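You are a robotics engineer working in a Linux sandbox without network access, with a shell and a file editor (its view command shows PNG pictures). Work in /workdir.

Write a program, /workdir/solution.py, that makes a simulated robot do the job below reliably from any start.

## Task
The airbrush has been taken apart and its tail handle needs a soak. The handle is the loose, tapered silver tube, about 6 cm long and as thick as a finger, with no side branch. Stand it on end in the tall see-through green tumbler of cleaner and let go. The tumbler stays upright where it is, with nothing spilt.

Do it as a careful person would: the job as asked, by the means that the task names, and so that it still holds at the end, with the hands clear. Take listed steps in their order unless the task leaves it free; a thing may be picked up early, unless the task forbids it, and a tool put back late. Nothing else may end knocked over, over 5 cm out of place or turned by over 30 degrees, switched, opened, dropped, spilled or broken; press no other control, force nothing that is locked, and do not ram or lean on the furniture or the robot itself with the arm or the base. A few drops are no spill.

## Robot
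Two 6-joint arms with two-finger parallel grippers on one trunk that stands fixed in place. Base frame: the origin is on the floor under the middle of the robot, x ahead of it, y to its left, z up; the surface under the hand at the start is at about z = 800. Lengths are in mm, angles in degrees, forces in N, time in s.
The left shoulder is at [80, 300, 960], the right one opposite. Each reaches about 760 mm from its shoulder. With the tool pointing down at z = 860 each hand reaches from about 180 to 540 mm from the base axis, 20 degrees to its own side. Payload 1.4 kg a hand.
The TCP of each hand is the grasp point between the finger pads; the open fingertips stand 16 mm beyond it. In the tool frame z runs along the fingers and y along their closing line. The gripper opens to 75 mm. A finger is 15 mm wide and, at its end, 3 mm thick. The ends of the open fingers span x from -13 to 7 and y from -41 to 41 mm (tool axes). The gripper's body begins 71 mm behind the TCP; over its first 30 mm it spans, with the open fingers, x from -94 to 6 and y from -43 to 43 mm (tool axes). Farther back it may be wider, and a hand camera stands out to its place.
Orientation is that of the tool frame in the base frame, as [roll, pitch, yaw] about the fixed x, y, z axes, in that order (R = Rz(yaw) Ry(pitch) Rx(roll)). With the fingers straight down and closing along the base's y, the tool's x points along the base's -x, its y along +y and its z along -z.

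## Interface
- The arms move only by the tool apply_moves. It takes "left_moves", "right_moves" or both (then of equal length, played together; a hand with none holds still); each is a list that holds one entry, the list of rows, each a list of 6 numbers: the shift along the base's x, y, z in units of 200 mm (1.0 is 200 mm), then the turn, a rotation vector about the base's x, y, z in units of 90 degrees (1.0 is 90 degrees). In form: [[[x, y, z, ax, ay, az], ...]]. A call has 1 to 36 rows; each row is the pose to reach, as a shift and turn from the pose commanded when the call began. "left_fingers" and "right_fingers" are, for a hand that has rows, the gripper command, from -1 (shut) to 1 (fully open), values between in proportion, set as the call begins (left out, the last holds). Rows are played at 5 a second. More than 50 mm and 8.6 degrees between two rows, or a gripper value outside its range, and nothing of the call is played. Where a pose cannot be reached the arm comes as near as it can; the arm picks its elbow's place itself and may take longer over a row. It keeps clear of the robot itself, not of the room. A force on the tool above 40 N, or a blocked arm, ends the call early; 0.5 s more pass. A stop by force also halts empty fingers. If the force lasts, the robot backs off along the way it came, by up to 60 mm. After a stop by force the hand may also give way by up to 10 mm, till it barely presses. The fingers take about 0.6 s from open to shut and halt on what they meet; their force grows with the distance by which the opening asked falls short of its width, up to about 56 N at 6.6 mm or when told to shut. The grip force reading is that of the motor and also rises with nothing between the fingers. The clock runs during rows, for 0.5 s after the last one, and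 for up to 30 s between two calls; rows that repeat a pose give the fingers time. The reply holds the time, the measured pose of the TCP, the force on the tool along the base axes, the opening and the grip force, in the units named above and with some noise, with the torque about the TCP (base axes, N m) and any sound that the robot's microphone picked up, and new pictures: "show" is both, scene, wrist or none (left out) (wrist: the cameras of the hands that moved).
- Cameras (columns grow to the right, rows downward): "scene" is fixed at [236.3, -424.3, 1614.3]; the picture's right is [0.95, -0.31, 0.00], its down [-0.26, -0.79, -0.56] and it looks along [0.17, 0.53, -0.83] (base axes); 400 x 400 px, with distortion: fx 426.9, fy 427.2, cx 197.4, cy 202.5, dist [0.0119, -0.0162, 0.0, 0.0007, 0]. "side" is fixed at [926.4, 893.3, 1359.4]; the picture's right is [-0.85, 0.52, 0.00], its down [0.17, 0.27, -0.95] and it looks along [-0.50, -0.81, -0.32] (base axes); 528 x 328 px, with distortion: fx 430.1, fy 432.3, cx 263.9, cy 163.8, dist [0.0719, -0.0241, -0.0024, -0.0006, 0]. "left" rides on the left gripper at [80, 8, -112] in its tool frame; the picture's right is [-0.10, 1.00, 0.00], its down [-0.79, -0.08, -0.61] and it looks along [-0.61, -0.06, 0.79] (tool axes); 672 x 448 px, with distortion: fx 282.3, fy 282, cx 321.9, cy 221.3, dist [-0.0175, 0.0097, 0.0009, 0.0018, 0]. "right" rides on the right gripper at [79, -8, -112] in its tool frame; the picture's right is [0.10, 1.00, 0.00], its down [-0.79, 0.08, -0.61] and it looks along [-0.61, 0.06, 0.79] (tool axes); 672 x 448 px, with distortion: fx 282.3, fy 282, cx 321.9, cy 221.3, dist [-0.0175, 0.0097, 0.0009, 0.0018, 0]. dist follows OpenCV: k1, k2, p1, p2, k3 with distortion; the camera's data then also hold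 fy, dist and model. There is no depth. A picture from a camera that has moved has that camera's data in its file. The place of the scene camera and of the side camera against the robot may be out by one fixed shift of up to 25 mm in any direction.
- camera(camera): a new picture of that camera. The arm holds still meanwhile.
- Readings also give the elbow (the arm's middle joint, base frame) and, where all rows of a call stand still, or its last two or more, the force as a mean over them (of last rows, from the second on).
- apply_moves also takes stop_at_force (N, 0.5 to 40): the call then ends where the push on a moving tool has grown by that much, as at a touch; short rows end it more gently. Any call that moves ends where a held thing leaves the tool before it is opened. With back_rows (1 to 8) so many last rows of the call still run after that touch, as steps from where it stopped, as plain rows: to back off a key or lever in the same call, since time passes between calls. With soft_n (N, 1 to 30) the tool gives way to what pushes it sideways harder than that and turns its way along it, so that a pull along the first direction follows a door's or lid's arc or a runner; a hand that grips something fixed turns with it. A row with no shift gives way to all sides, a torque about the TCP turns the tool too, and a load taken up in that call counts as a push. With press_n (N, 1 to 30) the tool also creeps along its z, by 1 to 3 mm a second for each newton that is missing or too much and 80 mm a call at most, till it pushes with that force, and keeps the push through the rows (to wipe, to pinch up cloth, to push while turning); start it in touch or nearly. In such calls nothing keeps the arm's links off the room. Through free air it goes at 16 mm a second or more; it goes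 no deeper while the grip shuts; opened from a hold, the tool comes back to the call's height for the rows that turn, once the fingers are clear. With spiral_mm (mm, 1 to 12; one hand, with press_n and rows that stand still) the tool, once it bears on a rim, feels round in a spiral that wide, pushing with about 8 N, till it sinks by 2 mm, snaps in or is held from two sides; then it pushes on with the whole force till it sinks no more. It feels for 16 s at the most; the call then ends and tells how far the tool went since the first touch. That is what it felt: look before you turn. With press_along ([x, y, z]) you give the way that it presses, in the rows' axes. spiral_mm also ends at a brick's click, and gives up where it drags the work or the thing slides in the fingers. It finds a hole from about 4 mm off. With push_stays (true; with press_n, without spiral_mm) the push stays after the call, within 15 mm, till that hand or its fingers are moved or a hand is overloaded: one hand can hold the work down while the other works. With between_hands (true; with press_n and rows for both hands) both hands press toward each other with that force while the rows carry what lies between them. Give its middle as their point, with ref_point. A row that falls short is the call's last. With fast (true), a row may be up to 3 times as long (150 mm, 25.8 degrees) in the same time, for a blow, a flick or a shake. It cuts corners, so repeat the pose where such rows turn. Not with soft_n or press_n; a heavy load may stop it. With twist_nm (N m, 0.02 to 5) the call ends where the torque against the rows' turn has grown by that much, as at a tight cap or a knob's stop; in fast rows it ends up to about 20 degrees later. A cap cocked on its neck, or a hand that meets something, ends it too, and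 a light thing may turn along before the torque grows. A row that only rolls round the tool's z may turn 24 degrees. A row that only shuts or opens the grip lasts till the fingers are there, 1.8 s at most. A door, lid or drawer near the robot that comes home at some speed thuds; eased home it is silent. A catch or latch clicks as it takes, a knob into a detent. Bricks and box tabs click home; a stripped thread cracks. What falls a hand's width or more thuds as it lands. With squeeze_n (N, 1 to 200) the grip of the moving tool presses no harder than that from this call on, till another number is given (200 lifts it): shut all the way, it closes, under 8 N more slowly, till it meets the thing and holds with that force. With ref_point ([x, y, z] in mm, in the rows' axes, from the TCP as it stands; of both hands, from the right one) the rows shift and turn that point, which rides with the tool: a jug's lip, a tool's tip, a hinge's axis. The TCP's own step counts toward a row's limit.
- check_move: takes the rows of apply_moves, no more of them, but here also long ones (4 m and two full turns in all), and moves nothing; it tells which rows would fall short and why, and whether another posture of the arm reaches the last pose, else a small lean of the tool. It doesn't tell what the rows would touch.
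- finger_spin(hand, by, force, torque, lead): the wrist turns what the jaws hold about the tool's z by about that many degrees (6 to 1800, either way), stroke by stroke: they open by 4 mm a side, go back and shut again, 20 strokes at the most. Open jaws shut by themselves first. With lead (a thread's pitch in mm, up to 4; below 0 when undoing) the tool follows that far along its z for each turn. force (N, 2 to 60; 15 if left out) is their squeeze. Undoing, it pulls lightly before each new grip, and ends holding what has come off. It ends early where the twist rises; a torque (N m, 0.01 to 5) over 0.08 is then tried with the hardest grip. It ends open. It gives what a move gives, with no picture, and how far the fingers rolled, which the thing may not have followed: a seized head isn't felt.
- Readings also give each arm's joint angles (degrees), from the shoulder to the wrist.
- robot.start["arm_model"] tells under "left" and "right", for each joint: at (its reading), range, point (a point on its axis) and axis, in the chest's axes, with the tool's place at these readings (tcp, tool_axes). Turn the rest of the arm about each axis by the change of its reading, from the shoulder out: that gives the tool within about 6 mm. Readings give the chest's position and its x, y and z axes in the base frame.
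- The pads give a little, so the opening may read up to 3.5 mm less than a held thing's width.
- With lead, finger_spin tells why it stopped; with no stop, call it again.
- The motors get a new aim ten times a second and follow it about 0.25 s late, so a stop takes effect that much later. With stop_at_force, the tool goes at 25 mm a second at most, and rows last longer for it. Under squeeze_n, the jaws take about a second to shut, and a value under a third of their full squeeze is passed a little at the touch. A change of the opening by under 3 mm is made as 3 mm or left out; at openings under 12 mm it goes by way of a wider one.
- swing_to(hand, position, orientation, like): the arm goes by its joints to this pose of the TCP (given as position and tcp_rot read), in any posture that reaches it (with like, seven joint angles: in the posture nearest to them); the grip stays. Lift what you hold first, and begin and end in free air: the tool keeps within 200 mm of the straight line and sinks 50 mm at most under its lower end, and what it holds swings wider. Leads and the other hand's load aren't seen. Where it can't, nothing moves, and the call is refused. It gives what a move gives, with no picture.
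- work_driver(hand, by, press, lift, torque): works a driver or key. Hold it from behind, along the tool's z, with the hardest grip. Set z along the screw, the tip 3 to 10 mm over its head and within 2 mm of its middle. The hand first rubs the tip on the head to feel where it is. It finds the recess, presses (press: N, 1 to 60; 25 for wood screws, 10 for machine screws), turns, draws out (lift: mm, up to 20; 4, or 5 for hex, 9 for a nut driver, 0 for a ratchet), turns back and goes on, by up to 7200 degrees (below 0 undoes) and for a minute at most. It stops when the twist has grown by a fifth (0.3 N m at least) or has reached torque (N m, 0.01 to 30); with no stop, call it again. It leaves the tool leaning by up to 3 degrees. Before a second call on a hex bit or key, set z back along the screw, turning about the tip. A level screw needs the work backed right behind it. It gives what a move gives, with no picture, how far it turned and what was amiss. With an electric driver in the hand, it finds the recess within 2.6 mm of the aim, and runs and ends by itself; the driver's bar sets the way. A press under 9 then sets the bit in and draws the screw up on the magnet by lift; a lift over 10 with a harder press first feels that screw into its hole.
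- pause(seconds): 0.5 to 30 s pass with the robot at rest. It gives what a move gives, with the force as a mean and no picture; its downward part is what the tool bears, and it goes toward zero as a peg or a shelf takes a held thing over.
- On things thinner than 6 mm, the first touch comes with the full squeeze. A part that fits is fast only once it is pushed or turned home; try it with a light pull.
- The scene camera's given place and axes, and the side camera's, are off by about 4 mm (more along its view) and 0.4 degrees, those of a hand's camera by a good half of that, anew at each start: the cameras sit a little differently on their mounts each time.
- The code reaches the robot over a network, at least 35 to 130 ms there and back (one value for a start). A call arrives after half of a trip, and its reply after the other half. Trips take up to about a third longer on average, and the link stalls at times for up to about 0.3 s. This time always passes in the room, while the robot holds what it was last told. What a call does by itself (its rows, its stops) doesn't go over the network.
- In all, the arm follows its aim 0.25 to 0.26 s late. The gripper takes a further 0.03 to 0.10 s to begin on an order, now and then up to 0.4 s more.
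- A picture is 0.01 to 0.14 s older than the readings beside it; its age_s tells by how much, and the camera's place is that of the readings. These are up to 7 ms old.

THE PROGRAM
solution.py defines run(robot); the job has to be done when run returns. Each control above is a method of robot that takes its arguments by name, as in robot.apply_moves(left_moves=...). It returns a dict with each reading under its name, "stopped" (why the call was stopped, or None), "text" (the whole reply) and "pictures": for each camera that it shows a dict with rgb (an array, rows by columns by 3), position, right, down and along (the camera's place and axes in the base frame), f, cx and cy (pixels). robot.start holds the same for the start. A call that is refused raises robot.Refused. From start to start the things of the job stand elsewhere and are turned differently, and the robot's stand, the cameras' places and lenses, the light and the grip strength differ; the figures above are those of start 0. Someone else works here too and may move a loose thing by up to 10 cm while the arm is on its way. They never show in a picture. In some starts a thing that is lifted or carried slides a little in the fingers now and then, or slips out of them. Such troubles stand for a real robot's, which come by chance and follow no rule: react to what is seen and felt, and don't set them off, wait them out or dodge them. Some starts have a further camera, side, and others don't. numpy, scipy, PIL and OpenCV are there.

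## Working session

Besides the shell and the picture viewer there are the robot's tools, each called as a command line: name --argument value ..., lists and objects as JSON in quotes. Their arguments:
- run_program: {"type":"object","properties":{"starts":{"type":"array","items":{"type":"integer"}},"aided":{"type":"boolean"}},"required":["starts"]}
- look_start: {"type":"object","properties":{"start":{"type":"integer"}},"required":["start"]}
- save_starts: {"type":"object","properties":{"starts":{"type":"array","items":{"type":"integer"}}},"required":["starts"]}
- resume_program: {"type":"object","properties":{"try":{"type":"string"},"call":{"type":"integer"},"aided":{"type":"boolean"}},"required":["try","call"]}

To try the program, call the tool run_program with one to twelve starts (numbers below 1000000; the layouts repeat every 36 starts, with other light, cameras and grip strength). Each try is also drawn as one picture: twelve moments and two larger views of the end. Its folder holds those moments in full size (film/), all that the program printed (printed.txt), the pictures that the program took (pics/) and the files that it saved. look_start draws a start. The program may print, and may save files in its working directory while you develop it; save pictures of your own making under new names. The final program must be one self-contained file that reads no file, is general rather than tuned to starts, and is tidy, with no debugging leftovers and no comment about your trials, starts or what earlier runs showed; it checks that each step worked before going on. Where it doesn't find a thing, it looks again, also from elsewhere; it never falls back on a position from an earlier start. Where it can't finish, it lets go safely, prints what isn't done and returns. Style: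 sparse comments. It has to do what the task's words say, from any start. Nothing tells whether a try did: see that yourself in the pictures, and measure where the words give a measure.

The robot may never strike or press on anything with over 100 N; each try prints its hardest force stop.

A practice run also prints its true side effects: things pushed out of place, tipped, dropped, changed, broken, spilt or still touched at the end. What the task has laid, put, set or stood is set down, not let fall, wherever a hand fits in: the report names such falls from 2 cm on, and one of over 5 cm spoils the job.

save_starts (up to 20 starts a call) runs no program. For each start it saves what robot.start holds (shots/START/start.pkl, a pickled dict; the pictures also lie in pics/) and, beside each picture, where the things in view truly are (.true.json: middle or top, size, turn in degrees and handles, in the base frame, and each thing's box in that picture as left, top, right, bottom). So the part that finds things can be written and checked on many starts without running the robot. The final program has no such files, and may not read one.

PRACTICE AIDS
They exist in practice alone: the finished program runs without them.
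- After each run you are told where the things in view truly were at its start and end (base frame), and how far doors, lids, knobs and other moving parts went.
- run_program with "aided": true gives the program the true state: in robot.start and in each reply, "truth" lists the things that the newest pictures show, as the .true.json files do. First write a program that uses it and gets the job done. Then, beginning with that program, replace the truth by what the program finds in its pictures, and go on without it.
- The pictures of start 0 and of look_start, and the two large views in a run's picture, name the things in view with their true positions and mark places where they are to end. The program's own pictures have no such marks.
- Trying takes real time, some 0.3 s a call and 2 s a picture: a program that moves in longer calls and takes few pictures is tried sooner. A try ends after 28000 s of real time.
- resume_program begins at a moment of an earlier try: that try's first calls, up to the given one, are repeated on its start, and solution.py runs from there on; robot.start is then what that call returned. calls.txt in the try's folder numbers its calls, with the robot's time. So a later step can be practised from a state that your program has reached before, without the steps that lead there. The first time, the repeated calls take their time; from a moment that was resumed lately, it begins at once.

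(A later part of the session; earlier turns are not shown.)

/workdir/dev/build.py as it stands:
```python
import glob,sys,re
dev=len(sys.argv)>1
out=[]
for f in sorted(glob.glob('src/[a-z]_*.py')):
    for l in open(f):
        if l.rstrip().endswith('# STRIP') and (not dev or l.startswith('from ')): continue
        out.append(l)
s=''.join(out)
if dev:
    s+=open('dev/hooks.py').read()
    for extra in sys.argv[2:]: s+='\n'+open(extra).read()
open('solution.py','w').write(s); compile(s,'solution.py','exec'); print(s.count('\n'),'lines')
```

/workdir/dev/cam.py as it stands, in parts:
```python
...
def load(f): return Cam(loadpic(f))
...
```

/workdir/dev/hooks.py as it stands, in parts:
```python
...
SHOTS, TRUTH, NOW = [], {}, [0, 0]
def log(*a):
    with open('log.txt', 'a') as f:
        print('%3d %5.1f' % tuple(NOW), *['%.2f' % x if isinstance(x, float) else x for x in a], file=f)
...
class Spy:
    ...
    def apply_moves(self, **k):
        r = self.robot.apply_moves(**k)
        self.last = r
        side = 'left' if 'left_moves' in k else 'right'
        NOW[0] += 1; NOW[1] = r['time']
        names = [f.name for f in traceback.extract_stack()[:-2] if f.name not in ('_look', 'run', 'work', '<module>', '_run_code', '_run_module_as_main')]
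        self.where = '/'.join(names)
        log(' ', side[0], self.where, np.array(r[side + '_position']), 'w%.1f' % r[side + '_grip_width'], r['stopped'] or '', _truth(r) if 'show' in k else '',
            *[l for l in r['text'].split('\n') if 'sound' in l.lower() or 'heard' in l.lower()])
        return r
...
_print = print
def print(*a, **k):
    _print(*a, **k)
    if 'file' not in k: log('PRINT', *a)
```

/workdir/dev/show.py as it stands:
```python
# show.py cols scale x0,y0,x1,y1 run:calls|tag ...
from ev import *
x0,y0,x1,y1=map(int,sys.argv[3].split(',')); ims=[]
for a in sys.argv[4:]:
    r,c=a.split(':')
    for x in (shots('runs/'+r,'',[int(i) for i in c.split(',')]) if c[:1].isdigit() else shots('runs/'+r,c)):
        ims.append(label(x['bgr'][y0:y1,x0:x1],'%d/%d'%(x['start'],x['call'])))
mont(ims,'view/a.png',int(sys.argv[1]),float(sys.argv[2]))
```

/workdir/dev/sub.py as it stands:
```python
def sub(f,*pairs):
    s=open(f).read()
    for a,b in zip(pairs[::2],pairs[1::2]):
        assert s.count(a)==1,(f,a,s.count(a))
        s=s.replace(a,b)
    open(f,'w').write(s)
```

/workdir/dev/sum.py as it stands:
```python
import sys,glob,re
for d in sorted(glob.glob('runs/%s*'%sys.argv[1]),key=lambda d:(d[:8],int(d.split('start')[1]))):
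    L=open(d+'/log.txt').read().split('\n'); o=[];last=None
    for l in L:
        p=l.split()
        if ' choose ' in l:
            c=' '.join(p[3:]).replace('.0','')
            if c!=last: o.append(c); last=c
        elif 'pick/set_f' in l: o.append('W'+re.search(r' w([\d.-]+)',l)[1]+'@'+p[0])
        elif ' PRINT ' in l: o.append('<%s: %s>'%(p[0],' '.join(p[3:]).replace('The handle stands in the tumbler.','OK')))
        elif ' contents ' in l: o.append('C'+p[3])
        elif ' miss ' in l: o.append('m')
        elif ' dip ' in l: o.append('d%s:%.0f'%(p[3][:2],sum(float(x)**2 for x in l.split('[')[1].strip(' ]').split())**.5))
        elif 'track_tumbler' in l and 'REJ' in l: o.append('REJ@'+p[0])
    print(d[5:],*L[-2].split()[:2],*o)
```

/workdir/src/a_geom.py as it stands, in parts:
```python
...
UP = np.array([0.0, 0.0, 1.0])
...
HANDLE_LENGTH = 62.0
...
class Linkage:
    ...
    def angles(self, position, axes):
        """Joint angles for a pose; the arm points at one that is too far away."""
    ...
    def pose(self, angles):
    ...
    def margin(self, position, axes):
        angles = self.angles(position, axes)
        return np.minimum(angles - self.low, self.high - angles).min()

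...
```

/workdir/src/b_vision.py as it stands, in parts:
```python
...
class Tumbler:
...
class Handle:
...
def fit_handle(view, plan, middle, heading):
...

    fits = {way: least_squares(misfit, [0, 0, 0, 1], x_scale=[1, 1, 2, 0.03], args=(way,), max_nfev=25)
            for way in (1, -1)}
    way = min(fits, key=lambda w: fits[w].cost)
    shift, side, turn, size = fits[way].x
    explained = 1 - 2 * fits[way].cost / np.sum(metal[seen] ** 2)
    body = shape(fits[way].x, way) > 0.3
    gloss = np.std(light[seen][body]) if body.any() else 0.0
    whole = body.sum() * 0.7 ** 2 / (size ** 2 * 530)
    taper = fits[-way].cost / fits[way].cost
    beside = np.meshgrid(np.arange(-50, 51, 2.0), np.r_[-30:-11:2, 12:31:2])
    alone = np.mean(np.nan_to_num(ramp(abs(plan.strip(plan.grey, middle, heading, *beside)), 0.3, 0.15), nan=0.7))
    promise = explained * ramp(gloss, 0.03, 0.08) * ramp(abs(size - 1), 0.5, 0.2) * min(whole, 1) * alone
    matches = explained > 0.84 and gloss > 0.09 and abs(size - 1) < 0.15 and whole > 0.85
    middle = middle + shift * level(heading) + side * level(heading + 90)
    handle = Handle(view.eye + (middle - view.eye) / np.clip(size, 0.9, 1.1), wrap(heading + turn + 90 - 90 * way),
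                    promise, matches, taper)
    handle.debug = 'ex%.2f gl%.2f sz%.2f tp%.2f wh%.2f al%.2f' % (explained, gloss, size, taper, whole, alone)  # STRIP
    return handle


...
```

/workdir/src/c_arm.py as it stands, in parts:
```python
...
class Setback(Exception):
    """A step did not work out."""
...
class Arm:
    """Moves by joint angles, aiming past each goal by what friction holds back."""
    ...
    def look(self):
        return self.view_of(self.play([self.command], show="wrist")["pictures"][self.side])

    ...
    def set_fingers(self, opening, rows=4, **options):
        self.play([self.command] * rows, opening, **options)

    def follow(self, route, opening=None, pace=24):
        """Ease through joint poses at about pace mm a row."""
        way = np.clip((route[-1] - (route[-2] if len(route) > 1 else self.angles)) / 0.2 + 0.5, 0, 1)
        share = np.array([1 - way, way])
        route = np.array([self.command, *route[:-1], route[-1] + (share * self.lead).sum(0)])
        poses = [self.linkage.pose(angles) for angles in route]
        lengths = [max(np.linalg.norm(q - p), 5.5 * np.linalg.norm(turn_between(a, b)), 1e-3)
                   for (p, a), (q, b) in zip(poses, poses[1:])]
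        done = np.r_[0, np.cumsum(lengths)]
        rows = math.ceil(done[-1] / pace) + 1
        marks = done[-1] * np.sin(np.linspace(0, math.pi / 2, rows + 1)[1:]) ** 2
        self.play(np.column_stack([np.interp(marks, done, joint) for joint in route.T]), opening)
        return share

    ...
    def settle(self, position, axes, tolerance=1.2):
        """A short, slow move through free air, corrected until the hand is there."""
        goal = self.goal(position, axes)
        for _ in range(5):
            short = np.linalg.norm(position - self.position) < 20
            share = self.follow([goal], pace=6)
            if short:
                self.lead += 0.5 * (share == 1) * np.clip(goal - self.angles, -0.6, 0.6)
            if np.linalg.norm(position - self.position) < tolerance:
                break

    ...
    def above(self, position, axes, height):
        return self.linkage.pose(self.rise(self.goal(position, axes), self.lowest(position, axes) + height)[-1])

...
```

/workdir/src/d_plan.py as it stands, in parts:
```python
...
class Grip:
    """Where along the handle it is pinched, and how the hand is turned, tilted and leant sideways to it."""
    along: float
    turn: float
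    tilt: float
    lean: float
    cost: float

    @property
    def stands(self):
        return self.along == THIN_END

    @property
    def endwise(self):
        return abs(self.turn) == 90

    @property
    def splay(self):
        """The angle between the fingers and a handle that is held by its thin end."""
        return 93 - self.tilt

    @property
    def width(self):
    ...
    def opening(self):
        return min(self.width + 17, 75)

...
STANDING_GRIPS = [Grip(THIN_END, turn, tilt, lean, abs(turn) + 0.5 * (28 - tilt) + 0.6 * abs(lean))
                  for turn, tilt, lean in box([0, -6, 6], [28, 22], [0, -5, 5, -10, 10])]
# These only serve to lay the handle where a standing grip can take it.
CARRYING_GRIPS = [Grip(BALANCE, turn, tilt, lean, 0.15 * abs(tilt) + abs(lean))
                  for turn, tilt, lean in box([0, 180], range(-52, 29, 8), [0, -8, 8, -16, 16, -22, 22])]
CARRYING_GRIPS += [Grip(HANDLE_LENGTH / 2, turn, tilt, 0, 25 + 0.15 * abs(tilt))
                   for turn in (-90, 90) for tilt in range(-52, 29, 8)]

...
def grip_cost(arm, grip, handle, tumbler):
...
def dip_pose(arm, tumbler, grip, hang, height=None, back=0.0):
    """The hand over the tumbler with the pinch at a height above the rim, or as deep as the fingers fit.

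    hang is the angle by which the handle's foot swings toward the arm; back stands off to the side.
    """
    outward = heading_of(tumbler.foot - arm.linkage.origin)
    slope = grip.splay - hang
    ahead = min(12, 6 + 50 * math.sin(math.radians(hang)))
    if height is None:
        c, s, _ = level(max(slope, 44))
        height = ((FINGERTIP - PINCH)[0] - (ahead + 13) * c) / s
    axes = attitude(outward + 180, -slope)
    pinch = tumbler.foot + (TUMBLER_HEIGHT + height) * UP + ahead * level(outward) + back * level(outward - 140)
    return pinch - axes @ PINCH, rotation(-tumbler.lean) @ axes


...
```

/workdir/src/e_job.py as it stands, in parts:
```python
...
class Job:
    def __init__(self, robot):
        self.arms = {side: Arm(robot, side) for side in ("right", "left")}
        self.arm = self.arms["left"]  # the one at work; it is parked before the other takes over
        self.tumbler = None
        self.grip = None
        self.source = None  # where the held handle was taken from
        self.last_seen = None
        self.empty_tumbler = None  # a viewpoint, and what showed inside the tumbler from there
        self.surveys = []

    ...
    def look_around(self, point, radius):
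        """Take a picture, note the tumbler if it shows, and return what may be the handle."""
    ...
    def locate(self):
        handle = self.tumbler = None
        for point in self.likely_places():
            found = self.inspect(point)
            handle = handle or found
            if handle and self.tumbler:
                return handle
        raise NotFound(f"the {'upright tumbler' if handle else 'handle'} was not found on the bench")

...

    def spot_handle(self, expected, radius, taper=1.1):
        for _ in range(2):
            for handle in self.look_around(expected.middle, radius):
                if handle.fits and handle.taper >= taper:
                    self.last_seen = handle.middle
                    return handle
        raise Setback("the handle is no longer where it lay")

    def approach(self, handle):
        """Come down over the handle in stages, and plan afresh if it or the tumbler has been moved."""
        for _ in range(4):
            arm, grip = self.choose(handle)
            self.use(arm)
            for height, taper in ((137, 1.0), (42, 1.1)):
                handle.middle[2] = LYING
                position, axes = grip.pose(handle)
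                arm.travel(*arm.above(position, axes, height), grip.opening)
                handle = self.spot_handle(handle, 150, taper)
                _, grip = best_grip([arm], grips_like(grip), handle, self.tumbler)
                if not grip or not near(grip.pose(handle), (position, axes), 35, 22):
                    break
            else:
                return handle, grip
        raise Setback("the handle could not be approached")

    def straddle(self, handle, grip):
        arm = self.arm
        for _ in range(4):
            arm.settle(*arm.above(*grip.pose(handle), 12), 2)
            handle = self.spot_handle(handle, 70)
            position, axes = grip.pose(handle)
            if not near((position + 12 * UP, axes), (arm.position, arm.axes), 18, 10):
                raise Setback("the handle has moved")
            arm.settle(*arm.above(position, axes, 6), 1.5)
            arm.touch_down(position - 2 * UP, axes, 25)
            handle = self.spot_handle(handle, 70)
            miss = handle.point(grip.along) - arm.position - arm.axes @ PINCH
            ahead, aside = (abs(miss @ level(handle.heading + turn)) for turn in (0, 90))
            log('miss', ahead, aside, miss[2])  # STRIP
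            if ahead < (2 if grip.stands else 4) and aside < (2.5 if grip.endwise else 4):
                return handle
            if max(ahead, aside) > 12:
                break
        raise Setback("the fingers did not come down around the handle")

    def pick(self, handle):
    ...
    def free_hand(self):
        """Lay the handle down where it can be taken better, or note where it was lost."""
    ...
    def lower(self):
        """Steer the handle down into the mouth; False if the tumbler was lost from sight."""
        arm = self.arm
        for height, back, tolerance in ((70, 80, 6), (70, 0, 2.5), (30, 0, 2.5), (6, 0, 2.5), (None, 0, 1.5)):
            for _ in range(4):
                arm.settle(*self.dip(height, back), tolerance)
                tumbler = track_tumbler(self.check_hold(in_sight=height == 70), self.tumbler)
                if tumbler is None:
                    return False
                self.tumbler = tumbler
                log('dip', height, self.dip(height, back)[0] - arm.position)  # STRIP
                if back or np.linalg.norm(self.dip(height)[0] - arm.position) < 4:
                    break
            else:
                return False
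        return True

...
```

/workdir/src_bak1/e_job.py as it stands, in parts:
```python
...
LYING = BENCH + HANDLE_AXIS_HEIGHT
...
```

```bash
cd /workdir && sed -n 4,30p runs/016_start81/log.txt | grep -v "/follow" | cut -c1-200; python3 dev/show.py 4 1 150,0,500,380 016_start81:5,6,7,8,9,10; grep "lower\| dip" runs/016_start79/log.txt | cut -c1-140 | sed 's/insert.lower.//'
```

```text
  3   6.8 find_tumbler [593.7 178.5 802.3] lean[-1.0  0.3] sc0.69 [0.8 0.8 0.8 0.6] ok
  3   6.8 find_handles [531.2 -44.8 804.7] hd89 pr0.89 FITS ex0.94 gl0.15 sz1.00 tp1.32 wh1.07 al0.95
  5  11.8   r locate/inspect/look_around/look [477.9 -64.7 954.7] w75.0   A[530.0 -56.0 805.0] y0.0 t93 R[605.0 170.0 846.0] y-152.0 t0
  5  11.8 find_tumbler None
  5  11.8 find_handles [529.4 -48.6 810.0] hd90 pr0.87 FITS ex0.94 gl0.18 sz1.02 tp1.33 wh1.06 al0.92
  5  11.8 choose right [ 34.0 180.0 -20.0   0.0]
  7  17.5   r pick/approach/spot_handle/look_around/look [537.8 -46.7 958.7] w27.9   A[530.0 -56.0 805.0] y0.0 t93 R[605.0 170.0 846.0] y-152.0 t0
  7  17.5 find_tumbler [584.7 125.9 798.0] lean[-0.1 -0.1] sc0.16 [0.0 0.5 0.1 0.1] REJECTED
  7  17.5 find_handles [534.7 -55.7 822.5] hd-88 pr0.76 FITS ex0.92 gl0.17 sz1.09 tp1.05 wh0.92 al0.90
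  7  17.5 choose left [13.0 -6.0 28.0  0.0]
 10  30.3   l pick/approach/spot_handle/look_around/look [540.2 -30.4 957.7] w25.0   A[530.0 -56.0 805.0] y0.0 t93 R[605.0 170.0 846.0] y-152.0 t0
 10  30.3 find_tumbler [535.8 -15.7 801.6] lean[ 0.1 -1.9] sc0.12 [0.3 0.0 0.3 0.1] REJECTED
 10  30.3 find_handles [531.8 -59.8 803.5] hd90 pr0.63  ex0.89 gl0.20 sz0.99 tp1.37 wh0.72 al0.98
 11  32.3   l pick/approach/spot_handle/look_around/look [540.1 -30.4 957.5] w25.0   A[530.0 -56.0 805.0] y0.0 t93 R[605.0 170.0 846.0] y-152.0 t0
 11  32.3 find_tumbler [537.4 -26.8 799.7] lean[-1.1 -1.6] sc0.19 [0.3 0.4 0.3 0.1] REJECTED
 11  32.3 find_handles [532.1 -61.9 798.7] hd90 pr0.66  ex0.89 gl0.21 sz0.98 tp1.46 wh0.75 al0.99
 11  32.3 PRINT Setback: the handle is no longer where it lay.
 13  41.2   l locate/inspect/look_around/look [462.3  -8.2 949.3] w75.0   A[530.0 -56.0 805.0] y0.0 t93 R[605.0 170.0 846.0] y-152.0 t0
 13  41.2 find_tumbler None
 13  41.2 find_handles [540.3 -65.0 804.9] hd88 pr0.86 FITS ex0.89 gl0.15 sz1.00 tp1.25 wh1.05 al0.96
 27  60.0   r settle/follow [534.0  62.3 986.7] w8.0  
 28  60.8   r check_hold/look [534.0  62.3 986.6] w8.0   A[547.0  50.0 937.0] y138.0 t18 R[551.0 131.0 846.0] y70.0 t0
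 28  60.8 dip 70 [-1.5  2.5  8.4]
 29  64.7   r settle/follow [543.6 141.6 984.0] w8.0  
 30  65.9   r settle/follow [541.4 142.7 985.8] w8.0  
 31  66.9   r settle/follow [542.2 142.3 986.1] w8.0  
 32  67.9   r settle/follow [ 543.5  144.4 1000.6] w8.0  
 33  68.9   r settle/follow [542.9 143.6 997.3] w8.0  
 34  69.7   r check_hold/look [542.8 143.6 997.4] w8.0   A[555.0 128.0 941.0] y138.0 t15 R[551.0 131.0 846.0] y70.0 t0
 34  69.7 dip 70 [-0.9  5.5  4.9]
 35  71.4   r settle/follow [ 542.1  148.3 1003.4] w8.0  
 36  72.2   r check_hold/look [ 542.0  148.2 1002.9] w8.0   A[558.0 135.0 947.0] y138.0 t13 R[551.0 131.0 846.0] y70.0 t0
 36  72.2 dip 70 [-3.0 -0.7 -1.1]
 37  75.5   r settle/follow [539.1 146.4 950.7] w8.0  
 38  76.9   r settle/follow [539.8 147.3 966.2] w8.0  
 39  78.4   r settle/follow [539.3 148.2 952.8] w8.0  
 40  80.4   r settle/follow [540.1 146.6 968.0] w8.0  
 41  82.0   r settle/follow [539.5 149.3 966.2] w8.0  
 42  82.7   r check_hold/look [539.5 149.3 966.0] w8.0   A[554.0 134.0 913.0] y139.0 t16 R[551.0 131.0 846.0] y70.0 t0
 42  82.7 dip 30 [-0.6 -1.5 -6.4]
 43  84.3   r settle/follow [539.2 146.1 956.1] w8.0  
 44  85.3   r settle/follow [537.6 147.5 957.4] w8.0  
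 45  86.7   r settle/follow [540.2 147.4 963.6] w8.0  
 46  87.6   r settle/follow [537.5 148.1 957.8] w8.0  
 47  88.4   r check_hold/look [538.2 147.5 957.5] w8.0   A[552.0 134.0 904.0] y139.0 t17 R[551.0 131.0 846.0] y70.0 t0
 47  88.4 dip 30 [ 1.3 -0.5  1.3]
 48  90.2   r settle/follow [539.6 145.2 928.6] w8.0  
 49  91.2   r settle/follow [538.4 146.4 929.1] w8.0  
 50  92.2   r settle/follow [539.5 144.9 932.7] w8.0  
 51  93.4   r settle/follow [539.2 148.2 938.1] w8.0  
 52  94.8   r settle/follow [539.5 146.0 928.5] w8.0  
 53  95.6   r check_hold/look [539.5 146.0 928.5] w8.0   A[553.0 133.0 876.0] y139.0 t17 R[551.0 131.0 846.0] y70.0 t0
 53  95.6 dip 6 [1.8 1.2 4.8]
 54  97.1   r settle/follow [541.4 147.2 939.9] w8.0  
 55  98.1   r settle/follow [542.0 148.6 937.5] w8.0  
 56  99.5   r settle/follow [538.8 145.3 921.9] w8.0  
 57 101.5   r settle/follow [542.2 147.1 944.2] w8.0  
 58 103.3   r settle/follow [539.7 146.8 930.4] w8.0  
 59 104.1   r check_hold/look [539.7 146.8 930.4] w8.0   A[554.0 134.0 878.0] y139.0 t17 R[551.0 131.0 846.0] y70.0 t0
 59 104.1 dip 6 [0.7 0.3 2.9]
 60 105.6   r settle/follow [540.9 146.6 913.8] w8.0  
 61 106.4   r check_hold/look [540.8 146.6 913.5] w8.0   A[554.0 134.0 860.0] y139.0 t17 R[551.0 131.0 846.0] y70.0 t0
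 61 106.4 dip None [1.0 0.4 1.8]
```

View /workdir/view/a.png

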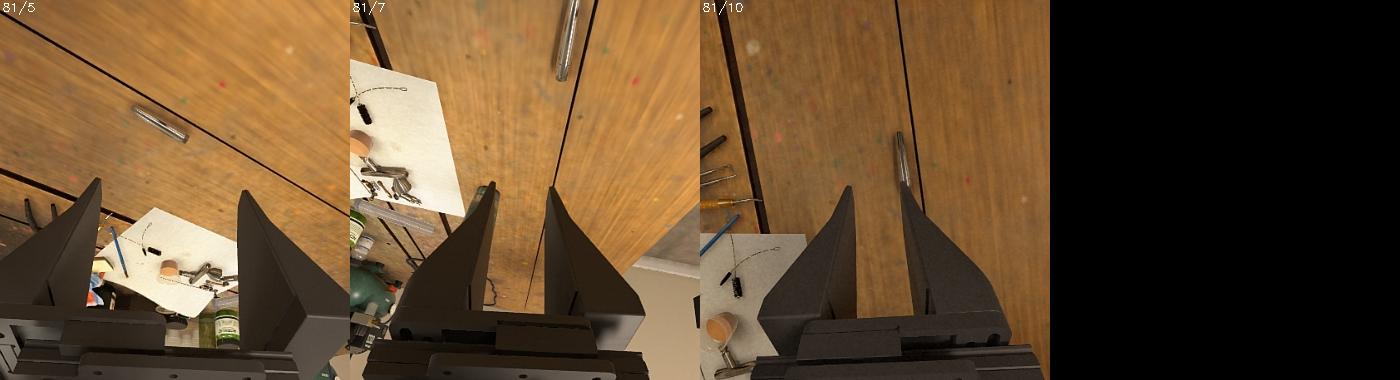

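```bash
cd /workdir && cat >> dev/hooks.py <<'E'
_old_follow = Arm.follow
def _follow(self, route, *a, **k):
    before = self.angles
    out = _old_follow(self, route, *a, **k)
    f = lambda v: ' '.join('%5.2f' % x for x in v[:5])
    with open('joints.txt', 'a') as o:
        _print(NOW[0], 'need', f(route[-1] - before), '| lead', f(self.command - route[-1]), '| over', f(self.angles - route[-1]), '| el %.0f' % self.angles[2], self.position - self.linkage.pose(route[-1])[0], file=o)
    return out
Arm.follow = _follow
E
sed -i "s/not in ('_look',/not in ('_look', '_follow', 'look_around', 'pick', 'insert', 'locate',/" dev/hooks.py; sed -i "s#elif 'pick/set_f' in l:#elif ' set_f' in l and o[-1]=='m':#" dev/sum.py; python3 dev/build.py dev
```

```text
1123 lines
```

run_program --starts '[79]' --aided true

```text
start 79: the program ran to its end; ended at 116 s after 61 calls; force stops 0; side effects: none; picture: runs/017_start79/film.png
truly, at the start (base frame, mm): airbrush handle middle [530.0, -106.0, 805.0], turned 0.0 degrees; rinse tumbler middle [551.0, 131.0, 846.0], turned 70.0 degrees; air valve middle [736.0, 169.0, 806.0], turned 51.0 degrees; needle case middle [784.0, 245.0, 808.0], turned 69.0 degrees; airbrush body middle [756.0, 103.0, 808.0], turned 101.0 degrees; needle guide middle [779.0, 161.0, 803.0], turned -174.0 degrees; needle spring middle [792.0, 153.0, 803.0], turned 8.0 degrees; sculpting spatula middle [789.0, -127.0, 802.0], turned -84.0 degrees; wooden clay tool middle [774.0, -99.0, 805.0], turned -94.0 degrees; blank toy head middle [730.0, -585.0, 914.0], turned -90.0 degrees; blank vinyl toy middle [730.0, -585.0, 855.0], turned -90.0 degrees; airbrush trigger middle [808.0, 182.0, 807.0], turned -90.0 degrees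; needle cap middle [804.0, 168.0, 803.0], turned -90.0 degrees; steel pick middle [781.0, -117.0, 803.0], turned -85.0 degrees; turntable plate middle [730.0, -585.0, 819.0], turned to 0.0 degrees (shut 0.0, open 360.0); nozzle head middle [803.0, 153.0, 804.0], turned -169.0 degrees
truly, at the end (base frame, mm): airbrush handle middle [556.0, 134.0, 835.0], turned 116.0 degrees; rinse tumbler middle [551.0, 131.0, 846.0], turned 69.0 degrees
truly, parts that move: turntable plate turns from 0 (shut) to 360 (open) degrees: 0 at the start, 0 to 0 on the way, 0 at the end; pliers handle turns from 0 (shut) to 28 (open) degrees: -0 at the start, -0 to -0 on the way, -0 at the end
The handle stands in the tumbler.
```

```bash
cd /workdir && python3 dev/sum.py 017; tail -42 runs/017_start79/joints.txt | head -38
```

```text
017_start79 61 116.2 right [13 0 28 0] m W8.0@16 d70:11 d70:7 d70:5 d70:5 d70:2 d30:1 d6:4 dNo:6 dNo:2 C0.12 <61: OK>
1 need 15.25 -20.31  2.27  9.54  0.40 | lead  0.25 -0.65  0.35 -0.30  0.06 | over  0.21  0.09 -0.72  0.53  0.10 | el 81 [0.5 0.9 2.7]
2 need 29.78 13.52 -51.59 22.08 -0.19 | lead  0.25  0.65 -0.35  0.30 -0.03 | over -0.04  0.47 -1.29 -1.08 -0.16 | el 27 [7.2 4.3 2.9]
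4 need -4.74  1.34 11.90 -11.24  0.23 | lead  0.00 -0.65  0.35 -0.30  0.00 | over  0.23  0.20  0.44  0.06 -0.01 | el 39 [-2.5  0.9 -3.7]
6 need -17.18  4.05  0.62  4.17 -27.58 | lead -0.25  0.65  0.35  0.13 -0.30 | over -0.03 -0.13  1.03 -0.44  0.10 | el 41 [-1.6 -0.7 -4.0]
8 need -1.40  6.09 10.09 -14.28 -0.51 | lead  0.00  0.65  0.35 -0.30  0.00 | over  0.15  0.10  0.05 -0.11  0.20 | el 51 [-0.4  0.8 -1.4]
10 need  0.30  1.05  5.47 -6.60 -0.19 | lead  0.25  0.65  0.35 -0.30 -0.30 | over  0.05 -0.38  0.65 -0.62 -0.16 | el 57 [-0.3  0.8  0.7]
12 need  0.43  0.69 -0.20  0.01  0.14 | lead  0.25  0.65 -0.35  0.03  0.30 | over -0.01 -0.30  0.43 -0.00 -0.02 | el 57 [-1.3 -0.3  0.6]
13 need  0.01  1.25  0.20 -1.57  0.02 | lead  0.04  0.80  0.35 -0.30  0.05 | over -0.16 -0.36 -0.02 -0.00 -0.06 | el 57 [ 1.4 -1.1  3.2]
14 need  0.16  0.76  0.24 -0.61  0.06 | lead  0.26  0.80  0.35 -0.30  0.17 | over  0.00 -0.60 -0.50  0.74 -0.06 | el 57 [1.5 0.3 7.0]
17 need  0.00 -3.92 -4.10  8.03  0.00 | lead  0.00 -0.65 -0.57  0.30  0.00 | over -0.22 -0.39  1.15 -0.68  0.09 | el 54 [-1.5 -2.3 -2.1]
19 need 29.08  1.66 -40.35 11.37 28.79 | lead  0.26  0.80 -0.57 -0.30  0.31 | over  0.01  0.52  0.95 -0.47  0.00 | el 15 [ 0.1 -0.1 -9.4]
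21 need  0.38 -12.99 33.13 -41.59 -4.49 | lead  0.26 -0.65  0.35 -0.30 -0.30 | over  0.23  0.40 -0.15  0.48  0.21 | el 48 [-1.8  1.0 -4.4]
23 need  5.79 18.38 -33.32 12.28  3.53 | lead  0.26  0.80 -0.57  0.30  0.31 | over  0.20 -0.29  0.86 -0.30  0.31 | el 16 [-1.4  0.3 -2.1]
24 need -0.20  0.29 -0.86  0.30 -0.31 | lead -0.25  0.80 -0.57  0.30 -0.30 | over -0.19  0.94 -0.08  0.22 -0.18 | el 15 [  1.1  -1.2 -10.5]
25 need  0.19 -0.94  0.08 -0.22  0.18 | lead  0.26 -0.65  0.28 -0.30  0.31 | over  0.12  0.93 -0.20  0.65  0.03 | el 15 [ -1.7   0.2 -10.8]
26 need -0.12 -0.93  0.20 -0.65 -0.03 | lead -0.16 -0.95  0.35 -0.60 -0.03 | over -0.11 -0.29  0.67 -0.60 -0.09 | el 15 [ 1.0 -0.4  0.2]
28 need  0.10 -3.97  8.07 -6.68 -0.52 | lead  0.20 -0.81  0.05 -0.30 -0.21 | over  0.07  0.29 -1.10  0.67 -0.13 | el 23 [-0.4  1.0  2.8]
29 need -0.07 -0.29  1.10 -0.67  0.13 | lead -0.06 -0.95  0.35 -0.60  0.29 | over -0.09 -0.43  0.59 -0.50  0.08 | el 24 [ 0.9 -1.0  1.9]
31 need -0.03  3.46 -8.02  7.33 -0.52 | lead -0.01  0.50 -0.52  0.19 -0.15 | over  0.04 -0.59  0.83 -0.32  0.13 | el 17 [-0.8 -0.6  1.5]
33 need -0.05 -2.16  6.19 -5.83 -0.14 | lead -0.04 -0.73  0.05 -0.35 -0.21 | over  0.17 -0.37  0.01 -0.43 -0.01 | el 24 [-0.6  2.1  5.5]
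34 need -0.17  0.37 -0.01  0.43  0.01 | lead -0.10  0.80 -0.41  0.35  0.06 | over  0.13  0.18 -0.52  0.64  0.11 | el 23 [-1.4  0.5 -0.1]
36 need  0.01  2.70  1.40 -0.34 -0.03 | lead  0.02  0.71  0.05 -0.13 -0.05 | over  0.02  0.04 -0.04 -0.03 -0.09 | el 24 [-0.1  0.4 -0.0]
38 need  0.03 -1.60  9.09 -8.05  0.05 | lead  0.05 -0.55  0.05 -0.13  0.14 | over -0.02  1.68 -2.69  2.15  0.02 | el 30 [ 0.5  0.2 -5.3]
39 need  0.02 -1.68  2.69 -2.15 -0.02 | lead  0.03 -0.55  0.05 -0.13 -0.03 | over  0.02  0.82 -0.57  0.51  0.01 | el 32 [-0.2 -0.2 -6.4]
40 need -0.02 -0.82  0.57 -0.51 -0.01 | lead -0.03 -0.85  0.34 -0.39  0.01 | over  0.05  0.60 -0.51  0.56  0.23 | el 32 [-0.3 -0.4 -4.6]
41 need -0.05 -0.60  0.51 -0.56 -0.23 | lead -0.08 -1.15  0.59 -0.67 -0.21 | over -0.05  0.17 -0.01  0.29 -0.15 | el 33 [-0.6 -0.8 -2.6]
42 need  0.05 -0.17  0.01 -0.29  0.15 | lead  0.09 -1.23 -0.05 -0.81  0.26 | over  0.08 -0.36  0.33 -0.73  0.14 | el 33 [0.6 1.4 3.7]
44 need  0.01  0.33  3.83 -3.35 -0.23 | lead  0.01  0.71  0.59 -0.51 -0.13 | over  0.06  0.08  1.29 -1.28  0.07 | el 38 [-0.7  0.1 -6.6]
45 need -0.06 -0.08 -1.29  1.28 -0.07 | lead -0.10 -0.90 -0.82  0.05 -0.09 | over -0.11 -0.15 -0.49  0.24  0.00 | el 37 [ 1.7 -0.4  4.5]
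46 need  0.11  0.15  0.49 -0.24 -0.00 | lead  0.16  0.71  0.59 -0.51  0.02 | over  0.09 -0.03  0.82 -0.40 -0.04 | el 38 [-1.9 -0.2 -4.5]
47 need -0.09  0.03 -0.82  0.40  0.04 | lead -0.16  0.10 -0.58 -0.07  0.10 | over -0.11 -0.31  0.10  0.10 -0.04 | el 37 [ 0.5 -1.2  2.4]
48 need  0.11  0.31 -0.10 -0.10  0.04 | lead  0.12  0.72 -0.62 -0.32  0.09 | over  0.05 -0.14 -0.10 -0.06  0.01 | el 37 [0.1 0.8 2.5]
50 need  0.05  1.37 -2.02  1.69  0.09 | lead  0.03  0.79 -0.63 -0.12  0.17 | over  0.03  0.03 -0.03 -0.44  0.10 | el 35 [1.0 1.1 1.2]
51 need -0.03 -0.03  0.03  0.44 -0.10 | lead -0.08 -0.42 -0.02  0.10 -0.12 | over -0.07  0.15  0.12 -0.22 -0.10 | el 35 [ 0.5 -0.3 -1.9]
52 need  0.07 -0.15 -0.12  0.22  0.10 | lead  0.05 -1.05 -0.61  0.21  0.18 | over  0.03 -0.08 -0.68  0.82  0.10 | el 34 [-0.2 -0.2  3.5]
53 need -0.03  0.08  0.68 -0.82 -0.10 | lead -0.07  0.56  0.29 -0.29 -0.13 | over -0.09  0.14  0.44 -0.63 -0.03 | el 35 [ 0.9 -0.4 -2.9]
54 need  0.09 -0.14 -0.44  0.63  0.03 | lead  0.07 -1.01 -0.31 -0.09  0.08 | over  0.06  0.08 -0.13  0.21  0.12 | el 35 [-0.4  0.0 -0.5]
57 need -0.01  1.41 -12.44 10.81 -0.09 | lead -0.05  0.78 -0.25 -0.19 -0.10 | over  0.00 -1.32  2.77 -2.04  0.10 | el 25 [-0.2 -0.4  0.5]
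```

```bash
cd /workdir && PYTHONPATH=dev python3 - <<'E'
from sub import sub
sub('src/c_arm.py','''    def follow(self, route, opening=None, pace=24):
        """Ease through joint poses at about pace mm a row."""''','''    def follow(self, route, opening=None, pace=24, rest=0):
        """Ease through joint poses at about pace mm a row; returns which way each joint came in."""''',
'''        done = np.r_[0, np.cumsum(lengths)]
        rows = math.ceil(done[-1] / pace) + 1
        marks = done[-1] * np.sin(np.linspace(0, math.pi / 2, rows + 1)[1:]) ** 2
''','''        done = np.r_[0, np.cumsum(np.maximum(lengths, 4 * abs(np.diff(route, axis=0)).max(1)))]
        rows = math.ceil(done[-1] / pace) + 1
        marks = done[-1] * np.sin(np.minimum(np.arange(1, rows + rest + 1) / rows, 1) * math.pi / 2) ** 2
''','share = self.follow([goal], pace=6)','share = self.follow([goal], pace=5 if short else 7, rest=2)')
sub('src/d_plan.py','(ahead + 13) * c','(ahead + 11.5) * c')
sub('src/b_vision.py','''    whole = body.sum() * 0.7 ** 2 / (size ** 2 * 530)
''','''    whole = seen[(abs(along - shift) < size * HANDLE_LENGTH / 2 + 3) & (abs(across - side) < 3)].sum() / 833
''')
sub('src/b_vision.py','''    whole = seen[(abs(along - shift) < size * HANDLE_LENGTH / 2 + 3) & (abs(across - side) < 3)].sum() / 833
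''','''    spine = (abs(along - shift) < size * HANDLE_LENGTH / 2 + 3) & (abs(across - side) < 3)
    whole = seen[spine].sum() / max(spine.sum(), 1)
''','* min(whole, 1) *','* whole *','whole > 0.85','whole > 0.9')
sub('src/e_job.py','''    def spot_handle(self, expected, radius, taper=1.1):
        for _ in range(2):
            for handle in self.look_around(expected.middle, radius):
                if handle.fits and handle.taper >= taper:
                    self.last_seen = handle.middle
                    return handle
        raise Setback("the handle is no longer where it lay")
''','''    def glimpse_handle(self, expected, radius):
        return next((h for h in self.look_around(expected.middle, radius) if h.fits and h.taper > 1.1), None)

    def spot_handle(self, expected, radius):
        handle = self.glimpse_handle(expected, radius) or self.glimpse_handle(expected, 150)
        if handle is None:
            raise Setback("the handle is no longer where it lay")
        self.last_seen = handle.middle
        return handle
''','''            for height, taper in ((137, 1.0), (42, 1.1)):''','''            for height, look in ((137, self.glimpse_handle), (42, self.spot_handle)):''',
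'''height), grip.opening)
                handle = self.spot_handle(handle, 150, taper)''','''height), 75)
                handle = look(handle, 150) or handle''',
'''        arm = self.arm
        for _ in range(4):
            arm.settle(*arm.above(*grip.pose(handle), 12), 2)''','''        arm = self.arm
        for _ in range(4):
            arm.settle(*arm.above(*grip.pose(handle), 12), 2.5)''',
'((70, 80, 6), (70, 0, 2.5), (30, 0, 2.5), (6, 0, 2.5), (None, 0, 1.5))','((75, 80, 8), (75, 0, 5), (30, 0, 3), (6, 0, 2.5), (None, 0, 2))',
'in_sight=height == 70','in_sight=height == 75','- arm.position) < 4:','- arm.position) < tolerance + 2:',
'''            if handle and self.tumbler:
''','''            if handle and self.tumbler:
                self.last_seen = handle.middle
''')
sub('src/e_job.py','''            for height, look in ((137, self.glimpse_handle), (42, self.spot_handle)):''','''            for height, opening, look in ((137, 75, self.glimpse_handle), (42, grip.opening, self.spot_handle)):''','height), 75)\n                handle = look','height), opening)\n                handle = look')
E
cat > dev/r4.py <<'E'
from ev import *
from e_job import *
class R: start=pickle.load(open('shots/0/start.pkl','rb'))
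arms=[Arm(R,s) for s in ('right','left')]
print(arms[0].linkage.low,arms[0].linkage.high)
T=Tumbler(np.array([0,0,800.]),np.zeros(3))
sets=[('S',STANDING_GRIPS),('c',[g for g in CARRYING_GRIPS if g.tilt>=-20 and not g.endwise]),('e',[g for g in CARRYING_GRIPS if g.tilt>=-20 and g.endwise]),('x',[g for g in CARRYING_GRIPS if g.tilt<-20])]
for y in (-150,-100,-50,0):
    o=''
    for x in (400,480,530,560,580,600,630,660):
        for hd in range(90,450,30):
            h=Handle(np.array([x,y,805.]),hd)
            o+=next((n for n,gs in sets if any(a.linkage.margin(*g.pose(h))>1.5 for a in arms for g in gs)),'.')
        o+=' '
    print('%4d'%y,o)
E
python3 dev/r4.py; python3 dev/build.py dev
```

```text
[-148.0  -88.0    8.0  -74.2  -88.0 -118.0] [ 173.0  118.0  161.2  101.8   88.0  118.0]
-150 SSSScSSSSSSc SSScccSSSccc SSccccSSSccc SScccccSSccc SccccccSSccc SccccccScccc SccccccScccc cccxxccccxxc 
-100 SSSSSSSSSSSc SSSccSSSScSc SSccccSSScSc SSccccSSSccc SccccccSSccc SccccccSSccc SccxxcccSxxc ccxxxxccSxxx 
 -50 SSScSSSSSSSS SScccSSSScSc SSccccSSScSc ScccccSSScSc ScccccScScSc ScccccScSccc SccxccccSxxx cxxxxxcxxxxx 
   0 SSScSSSSScSS SScccSSSScSS SScccSScScSc ScccccScScSc ScccccScScSc SccxccScSxSc SxcxcxSxcxcx xxcxcxxxcxcx 
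1127 lines
```

run_program --starts '[79,81]' --aided true

```text
start 79: the program ran to its end; ended at 106 s after 49 calls; force stops 0; side effects: none; picture: runs/018_start79/film.png
truly, at the start (base frame, mm): airbrush handle middle [530.0, -106.0, 805.0], turned 0.0 degrees; rinse tumbler middle [551.0, 131.0, 846.0], turned 70.0 degrees; air valve middle [736.0, 169.0, 806.0], turned 51.0 degrees; needle case middle [784.0, 245.0, 808.0], turned 69.0 degrees; airbrush body middle [756.0, 103.0, 808.0], turned 101.0 degrees; needle guide middle [779.0, 161.0, 803.0], turned -174.0 degrees; needle spring middle [792.0, 153.0, 803.0], turned 8.0 degrees; sculpting spatula middle [789.0, -127.0, 802.0], turned -84.0 degrees; wooden clay tool middle [774.0, -99.0, 805.0], turned -94.0 degrees; blank toy head middle [730.0, -585.0, 914.0], turned -90.0 degrees; blank vinyl toy middle [730.0, -585.0, 855.0], turned -90.0 degrees; airbrush trigger middle [808.0, 182.0, 807.0], turned -90.0 degrees; needle cap middle [804.0, 168.0, 803.0], turned -90.0 degrees; steel pick middle [781.0, -117.0, 803.0], turned -85.0 degrees; turntable plate middle [730.0, -585.0, 819.0], turned to 0.0 degrees (shut 0.0, open 360.0); nozzle head middle [803.0, 153.0, 804.0], turned -169.0 degrees
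truly, at the end (base frame, mm): airbrush handle middle [556.0, 134.0, 835.0], turned 146.0 degrees; rinse tumbler middle [551.0, 131.0, 846.0], turned 70.0 degrees
truly, parts that move: turntable plate turns from 0 (shut) to 360 (open) degrees: 0 at the start, 0 to 0 on the way, 0 at the end; pliers handle turns from 0 (shut) to 28 (open) degrees: -0 at the start, -0 to -0 on the way, -0 at the end
The handle stands in the tumbler.

start 81: the program ran to its end; ended at 167 s after 82 calls; force stops 0; side effects: none; picture: runs/018_start81/film.png
truly, at the start (base frame, mm): airbrush handle middle [530.0, -56.0, 805.0], turned 0.0 degrees; rinse tumbler middle [605.0, 170.0, 846.0], turned -152.0 degrees; air valve middle [736.0, 219.0, 806.0], turned 51.0 degrees; spring guide middle [756.0, 203.0, 805.0], turned 9.0 degrees; top drawer middle [518.0, -400.0, 537.0], slid to 0.0 (shut 0.0, open 315.0); needle case middle [784.0, 295.0, 808.0], turned 69.0 degrees; airbrush body middle [756.0, 153.0, 808.0], turned 101.0 degrees; needle guide middle [779.0, 211.0, 803.0], turned -174.0 degrees; blank toy head middle [730.0, -535.0, 914.0], turned -90.0 degrees; blank vinyl toy middle [730.0, -535.0, 855.0], turned -90.0 degrees; turntable plate middle [730.0, -535.0, 819.0], turned to 0.0 degrees (shut 0.0, open 360.0); needle spring middle [792.0, 203.0, 803.0], turned 8.0 degrees; needle cap middle [804.0, 218.0, 803.0], turned -90.0 degrees; airbrush trigger middle [808.0, 232.0, 807.0], turned -90.0 degrees; nozzle head middle [803.0, 203.0, 804.0], turned -169.0 degrees; small plastic cup middle [767.0, 98.0, 816.0], turned -90.0 degrees
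truly, at the end (base frame, mm): airbrush handle middle [612.0, 169.0, 835.0], turned 11.0 degrees; rinse tumbler middle [605.0, 170.0, 846.0], turned -152.0 degrees; blank toy head middle [730.0, -535.0, 914.0], turned -90.0 degrees; blank vinyl toy middle [730.0, -535.0, 855.0], turned -90.0 degrees
truly, parts that move: top drawer slides from 0 (shut) to 315 (open) mm: 0 at the start, 0 to 0 on the way, 0 at the end; turntable plate turns from 0 (shut) to 360 (open) degrees: 0 at the start, 0 to 0 on the way, 0 at the end; pliers handle turns from 0 (shut) to 28 (open) degrees: -0 at the start, -0 to -0 on the way, -0 at the end
The handle stands in the tumbler.
```

```bash
cd /workdir && python3 dev/sum.py 018; tail -20 runs/018_start79/joints.txt | head -17
```

```text
018_start79 49 105.5 right [13 0 28 0] m W8.0@16 d75:8 d75:10 d75:7 d30:4 d6:4 dNo:2 C0.11 <49: OK>
018_start81 82 166.6 right [ 34 180 -20 0] m m W9.5@34 left [13 0 28 0] m W8.5@62 d75:5 d75:3 d30:3 d6:1 dNo:1 C0.06 <82: OK>
22 need  0.57  2.83  3.80 -23.32 -4.30 | lead  0.20  0.74  0.18 -0.15 -0.30 | over  0.10 -0.31  0.76  0.02  0.21 | el 48 [-2.3 -1.1 -2.4]
24 need  6.02 14.93 -24.46  4.43  3.70 | lead  0.20  0.74 -0.35  0.30  0.30 | over -0.04 -0.97  2.21 -0.92  0.04 | el 26 [-1.4 -2.1 -2.7]
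26 need  0.16  4.26 -10.78  7.64 -0.88 | lead  0.20  0.74 -0.35  0.30 -0.30 | over  0.04  0.03  0.88 -0.24  0.20 | el 16 [-0.5 -0.6 -5.9]
27 need -0.04 -0.03 -0.88  0.24 -0.20 | lead -0.13 -0.14 -0.65  0.42 -0.40 | over -0.10  0.68  0.17  0.82 -0.19 | el 15 [ -1.3  -2.0 -11.1]
28 need  0.10 -0.68 -0.17 -0.82  0.19 | lead  0.17 -0.65 -0.73 -0.15  0.30 | over -0.02 -0.58 -0.50 -0.15  0.13 | el 15 [ 1.0  0.1 10.5]
29 need  0.02  0.58  0.50  0.15 -0.13 | lead  0.01  0.73  0.18  0.12 -0.30 | over -0.03  0.07  0.44  0.05  0.06 | el 16 [-0.3 -0.9 -4.1]
31 need -0.17  2.07  3.98 -4.22 -0.30 | lead -0.25  0.69 -0.04 -0.07 -0.34 | over -0.08  0.13  1.74 -0.81  0.02 | el 22 [ -0.6  -1.9 -11.7]
32 need  0.08 -0.13 -1.74  0.81 -0.02 | lead  0.15 -0.36 -0.49  0.09 -0.10 | over  0.14 -0.15 -0.08 -0.01  0.06 | el 20 [-0.9  1.2  2.2]
34 need -0.11 -2.58 11.17 -8.74 -0.16 | lead -0.25 -0.29 -0.04 -0.07 -0.34 | over -0.11  0.42  0.62  0.00 -0.21 | el 32 [-1.1 -1.8 -9.1]
35 need  0.11 -0.42 -0.62 -0.00  0.21 | lead  0.19 -0.29 -0.45  0.01  0.24 | over  0.18  0.15  0.85 -0.47  0.19 | el 32 [-1.9  0.4 -6.6]
36 need -0.18 -0.15 -0.85  0.47 -0.19 | lead -0.25 -0.36 -0.75  0.10 -0.34 | over -0.11 -0.02 -0.14 -0.01  0.11 | el 31 [ 1.4 -0.8  1.2]
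38 need -0.06  0.11  4.13 -3.69 -0.16 | lead -0.14  0.69 -0.04 -0.07 -0.39 | over  0.02  0.62 -0.30  0.42 -0.07 | el 35 [-0.8 -0.3 -5.9]
39 need -0.02 -0.62  0.30 -0.42  0.07 | lead -0.07 -0.36 -0.04 -0.07  0.06 | over  0.01  0.48 -0.14  0.11  0.13 | el 35 [ 0.1 -0.4 -4.6]
40 need -0.01 -0.48  0.14 -0.11 -0.13 | lead -0.06 -0.59  0.03 -0.12 -0.39 | over  0.05  0.48 -0.36  0.12  0.07 | el 35 [ 0.1  0.6 -3.1]
41 need -0.05 -0.48  0.36 -0.12 -0.07 | lead -0.13 -0.83  0.21 -0.18 -0.33 | over -0.07  0.23  0.13 -0.12 -0.13 | el 35 [ 0.2 -0.5 -3.2]
42 need  0.07 -0.23 -0.13  0.12  0.13 | lead  0.05 -0.95 -0.68  0.10  0.14 | over  0.02  0.02 -0.27  0.49  0.04 | el 35 [-0.5 -0.4  0.3]
45 need  0.02  1.35 -11.53 10.30 -0.23 | lead -0.02  0.69 -0.55 -0.14 -0.42 | over -0.10 -0.23  0.15 -0.84 -0.15 | el 24 [2.1 1.0 3.9]
```

```bash
cd /workdir && PYTHONPATH=dev python3 - <<'E'
from sub import sub
sub('src/c_arm.py','''        goal = self.goal(position, axes)
        for _ in range(5):
            short = np.linalg.norm(position - self.position) < 20
''','''        for _ in range(5):
            short = np.linalg.norm(position - self.position) < 20
            # The joints stick and slip, so a descent first stops a little high.
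            goal = self.goal(position + 3 * UP * (self.position[2] > position[2] + 10), axes)
''')
sub('src/d_plan.py','''    @property
    def splay(''','''    @property
    def blind(self):
        """The camera comes too low to judge the handle."""
        return self.tilt < -24

    @property
    def splay(''','return min(self.width + 17, 75)','return min(self.width + (34 if self.blind else 17), 75)','for turn in (-90, 90) for tilt in range(-52, 29, 8)','for turn in (-90, 90) for tilt in range(-20, 29, 8)',
'0.15 * abs(tilt) + abs(lean))','0.15 * abs(tilt) + abs(lean) + 30 * (tilt < -24))')
sub('src/e_job.py','''            for height, opening, look in ((137, 75, self.glimpse_handle), (42, grip.opening, self.spot_handle)):''','''            for height, opening in ((137, 75), (42, grip.opening)):''',
'''                handle = look(handle, 150) or handle
''','''                handle = self.spot_handle(handle, 150, may_be_hidden=height > 100 or grip.blind)
''','''    def glimpse_handle(self, expected, radius):
        return next((h for h in self.look_around(expected.middle, radius) if h.fits and h.taper > 1.1), None)

    def spot_handle(self, expected, radius):
        handle = self.glimpse_handle(expected, radius) or self.glimpse_handle(expected, 150)
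        if handle is None:
            raise Setback("the handle is no longer where it lay")
        self.last_seen = handle.middle
        return handle
''','''    def spot_handle(self, expected, radius, may_be_hidden=False):
        for reach in (radius, 150):
            for handle in self.look_around(expected.middle, reach):
                if handle.fits and handle.taper > 1.1:
                    self.last_seen = handle.middle
                    return handle
            if may_be_hidden:
                return expected
        raise Setback("the handle is no longer where it lay")
''','''            handle = self.spot_handle(handle, 70)
            position''','''            handle = self.spot_handle(handle, 70, grip.blind)
            position''','''            handle = self.spot_handle(handle, 70)
            miss''','''            handle = self.spot_handle(handle, 70, grip.blind)
            miss''')
E
cat > dev/stage.py <<'E'
# Practice only: stages troubles. PLAN maps the tumbler's true x to a list of events.
def _events(robot):
    x = next(round(t['centre'][0]) for t in robot.start['truth'] if t['name'] == 'rinse tumbler')
    return PLAN[x]
def _once(name, before=None, after=None, when=lambda *a, **k: True):
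    old = getattr(Job, name); done = []
    def new(self, *a, **k):
        go = not done and when(*a, **k)
        if go: done.append(1)
        if go and before: before(self)
        out = old(self, *a, **k)
        if go and after: out = after(self, out)
        return out
    setattr(Job, name, new)
def _move(x, y, heading):
    def after(job, handle):
        stale = Handle(handle.middle.copy(), handle.heading); place = Handle(np.array([x, y, LYING], float), heading)
        cost, arm, grip = min(((grip_cost(a, g, handle, job.tumbler) + grip_cost(a, g, place, job.tumbler), a, g) for a in job.arms.values() for g in CARRYING_GRIPS + STANDING_GRIPS), key=lambda o: o[0])
        if cost == math.inf:
            print('STAGE impossible'); return handle
        job.choose = lambda h: (arm, grip); job.resting_places = lambda: []
        like = globals()['grips_like']; globals()['grips_like'] = lambda g: [g]
        log('choose', 'stage-' + arm.side, np.array([grip.along, grip.turn, grip.tilt, grip.lean]))
        try:
            job.pick(handle); job.source = place; job.free_hand()
        finally:
            del job.choose, job.resting_places; globals()['grips_like'] = like
        job.last_seen = stale.middle
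        print('STAGED')
        return stale
    _once('locate', after=after)
def _drop(job):
    a = job.arm; a.set_fingers(a.opening + 5); a.set_fingers(0); print('STAGED drop')
def _shift(dx, dy):
    def f(job):
        job.tumbler = Tumbler(job.tumbler.foot + [dx, dy, 0], job.tumbler.lean); print('STAGED shift')
    return f
def _loose(job):
    a = job.arm; a.set_fingers(0, 8, squeeze_n=1); a.set_fingers(0, 5, squeeze_n=25); print('STAGED loose')
def _nth(n):
    c = []
    return lambda *a, **k: c.append(1) or len(c) == n
_run2 = run
def run(robot):
    for e in _events(robot): eval(e)
    _run2(robot)
E
cat > dev/p1.py <<'E'
PLAN = {511: ['_move(570,-70,30)'], 480: ['_move(580,-6,90)', "_once('lower', _shift(60,-60))"], 446: ["_once('check_hold', _drop)", "_once('sight_tumbler', _shift(70,70))"],
        435: ["_once('check_hold', _loose)"], 477: ["_once('check_hold', _drop, when=_nth(2))"]}
E
python3 dev/build.py dev dev/stage.py dev/p1.py
```

```text
1183 lines
```

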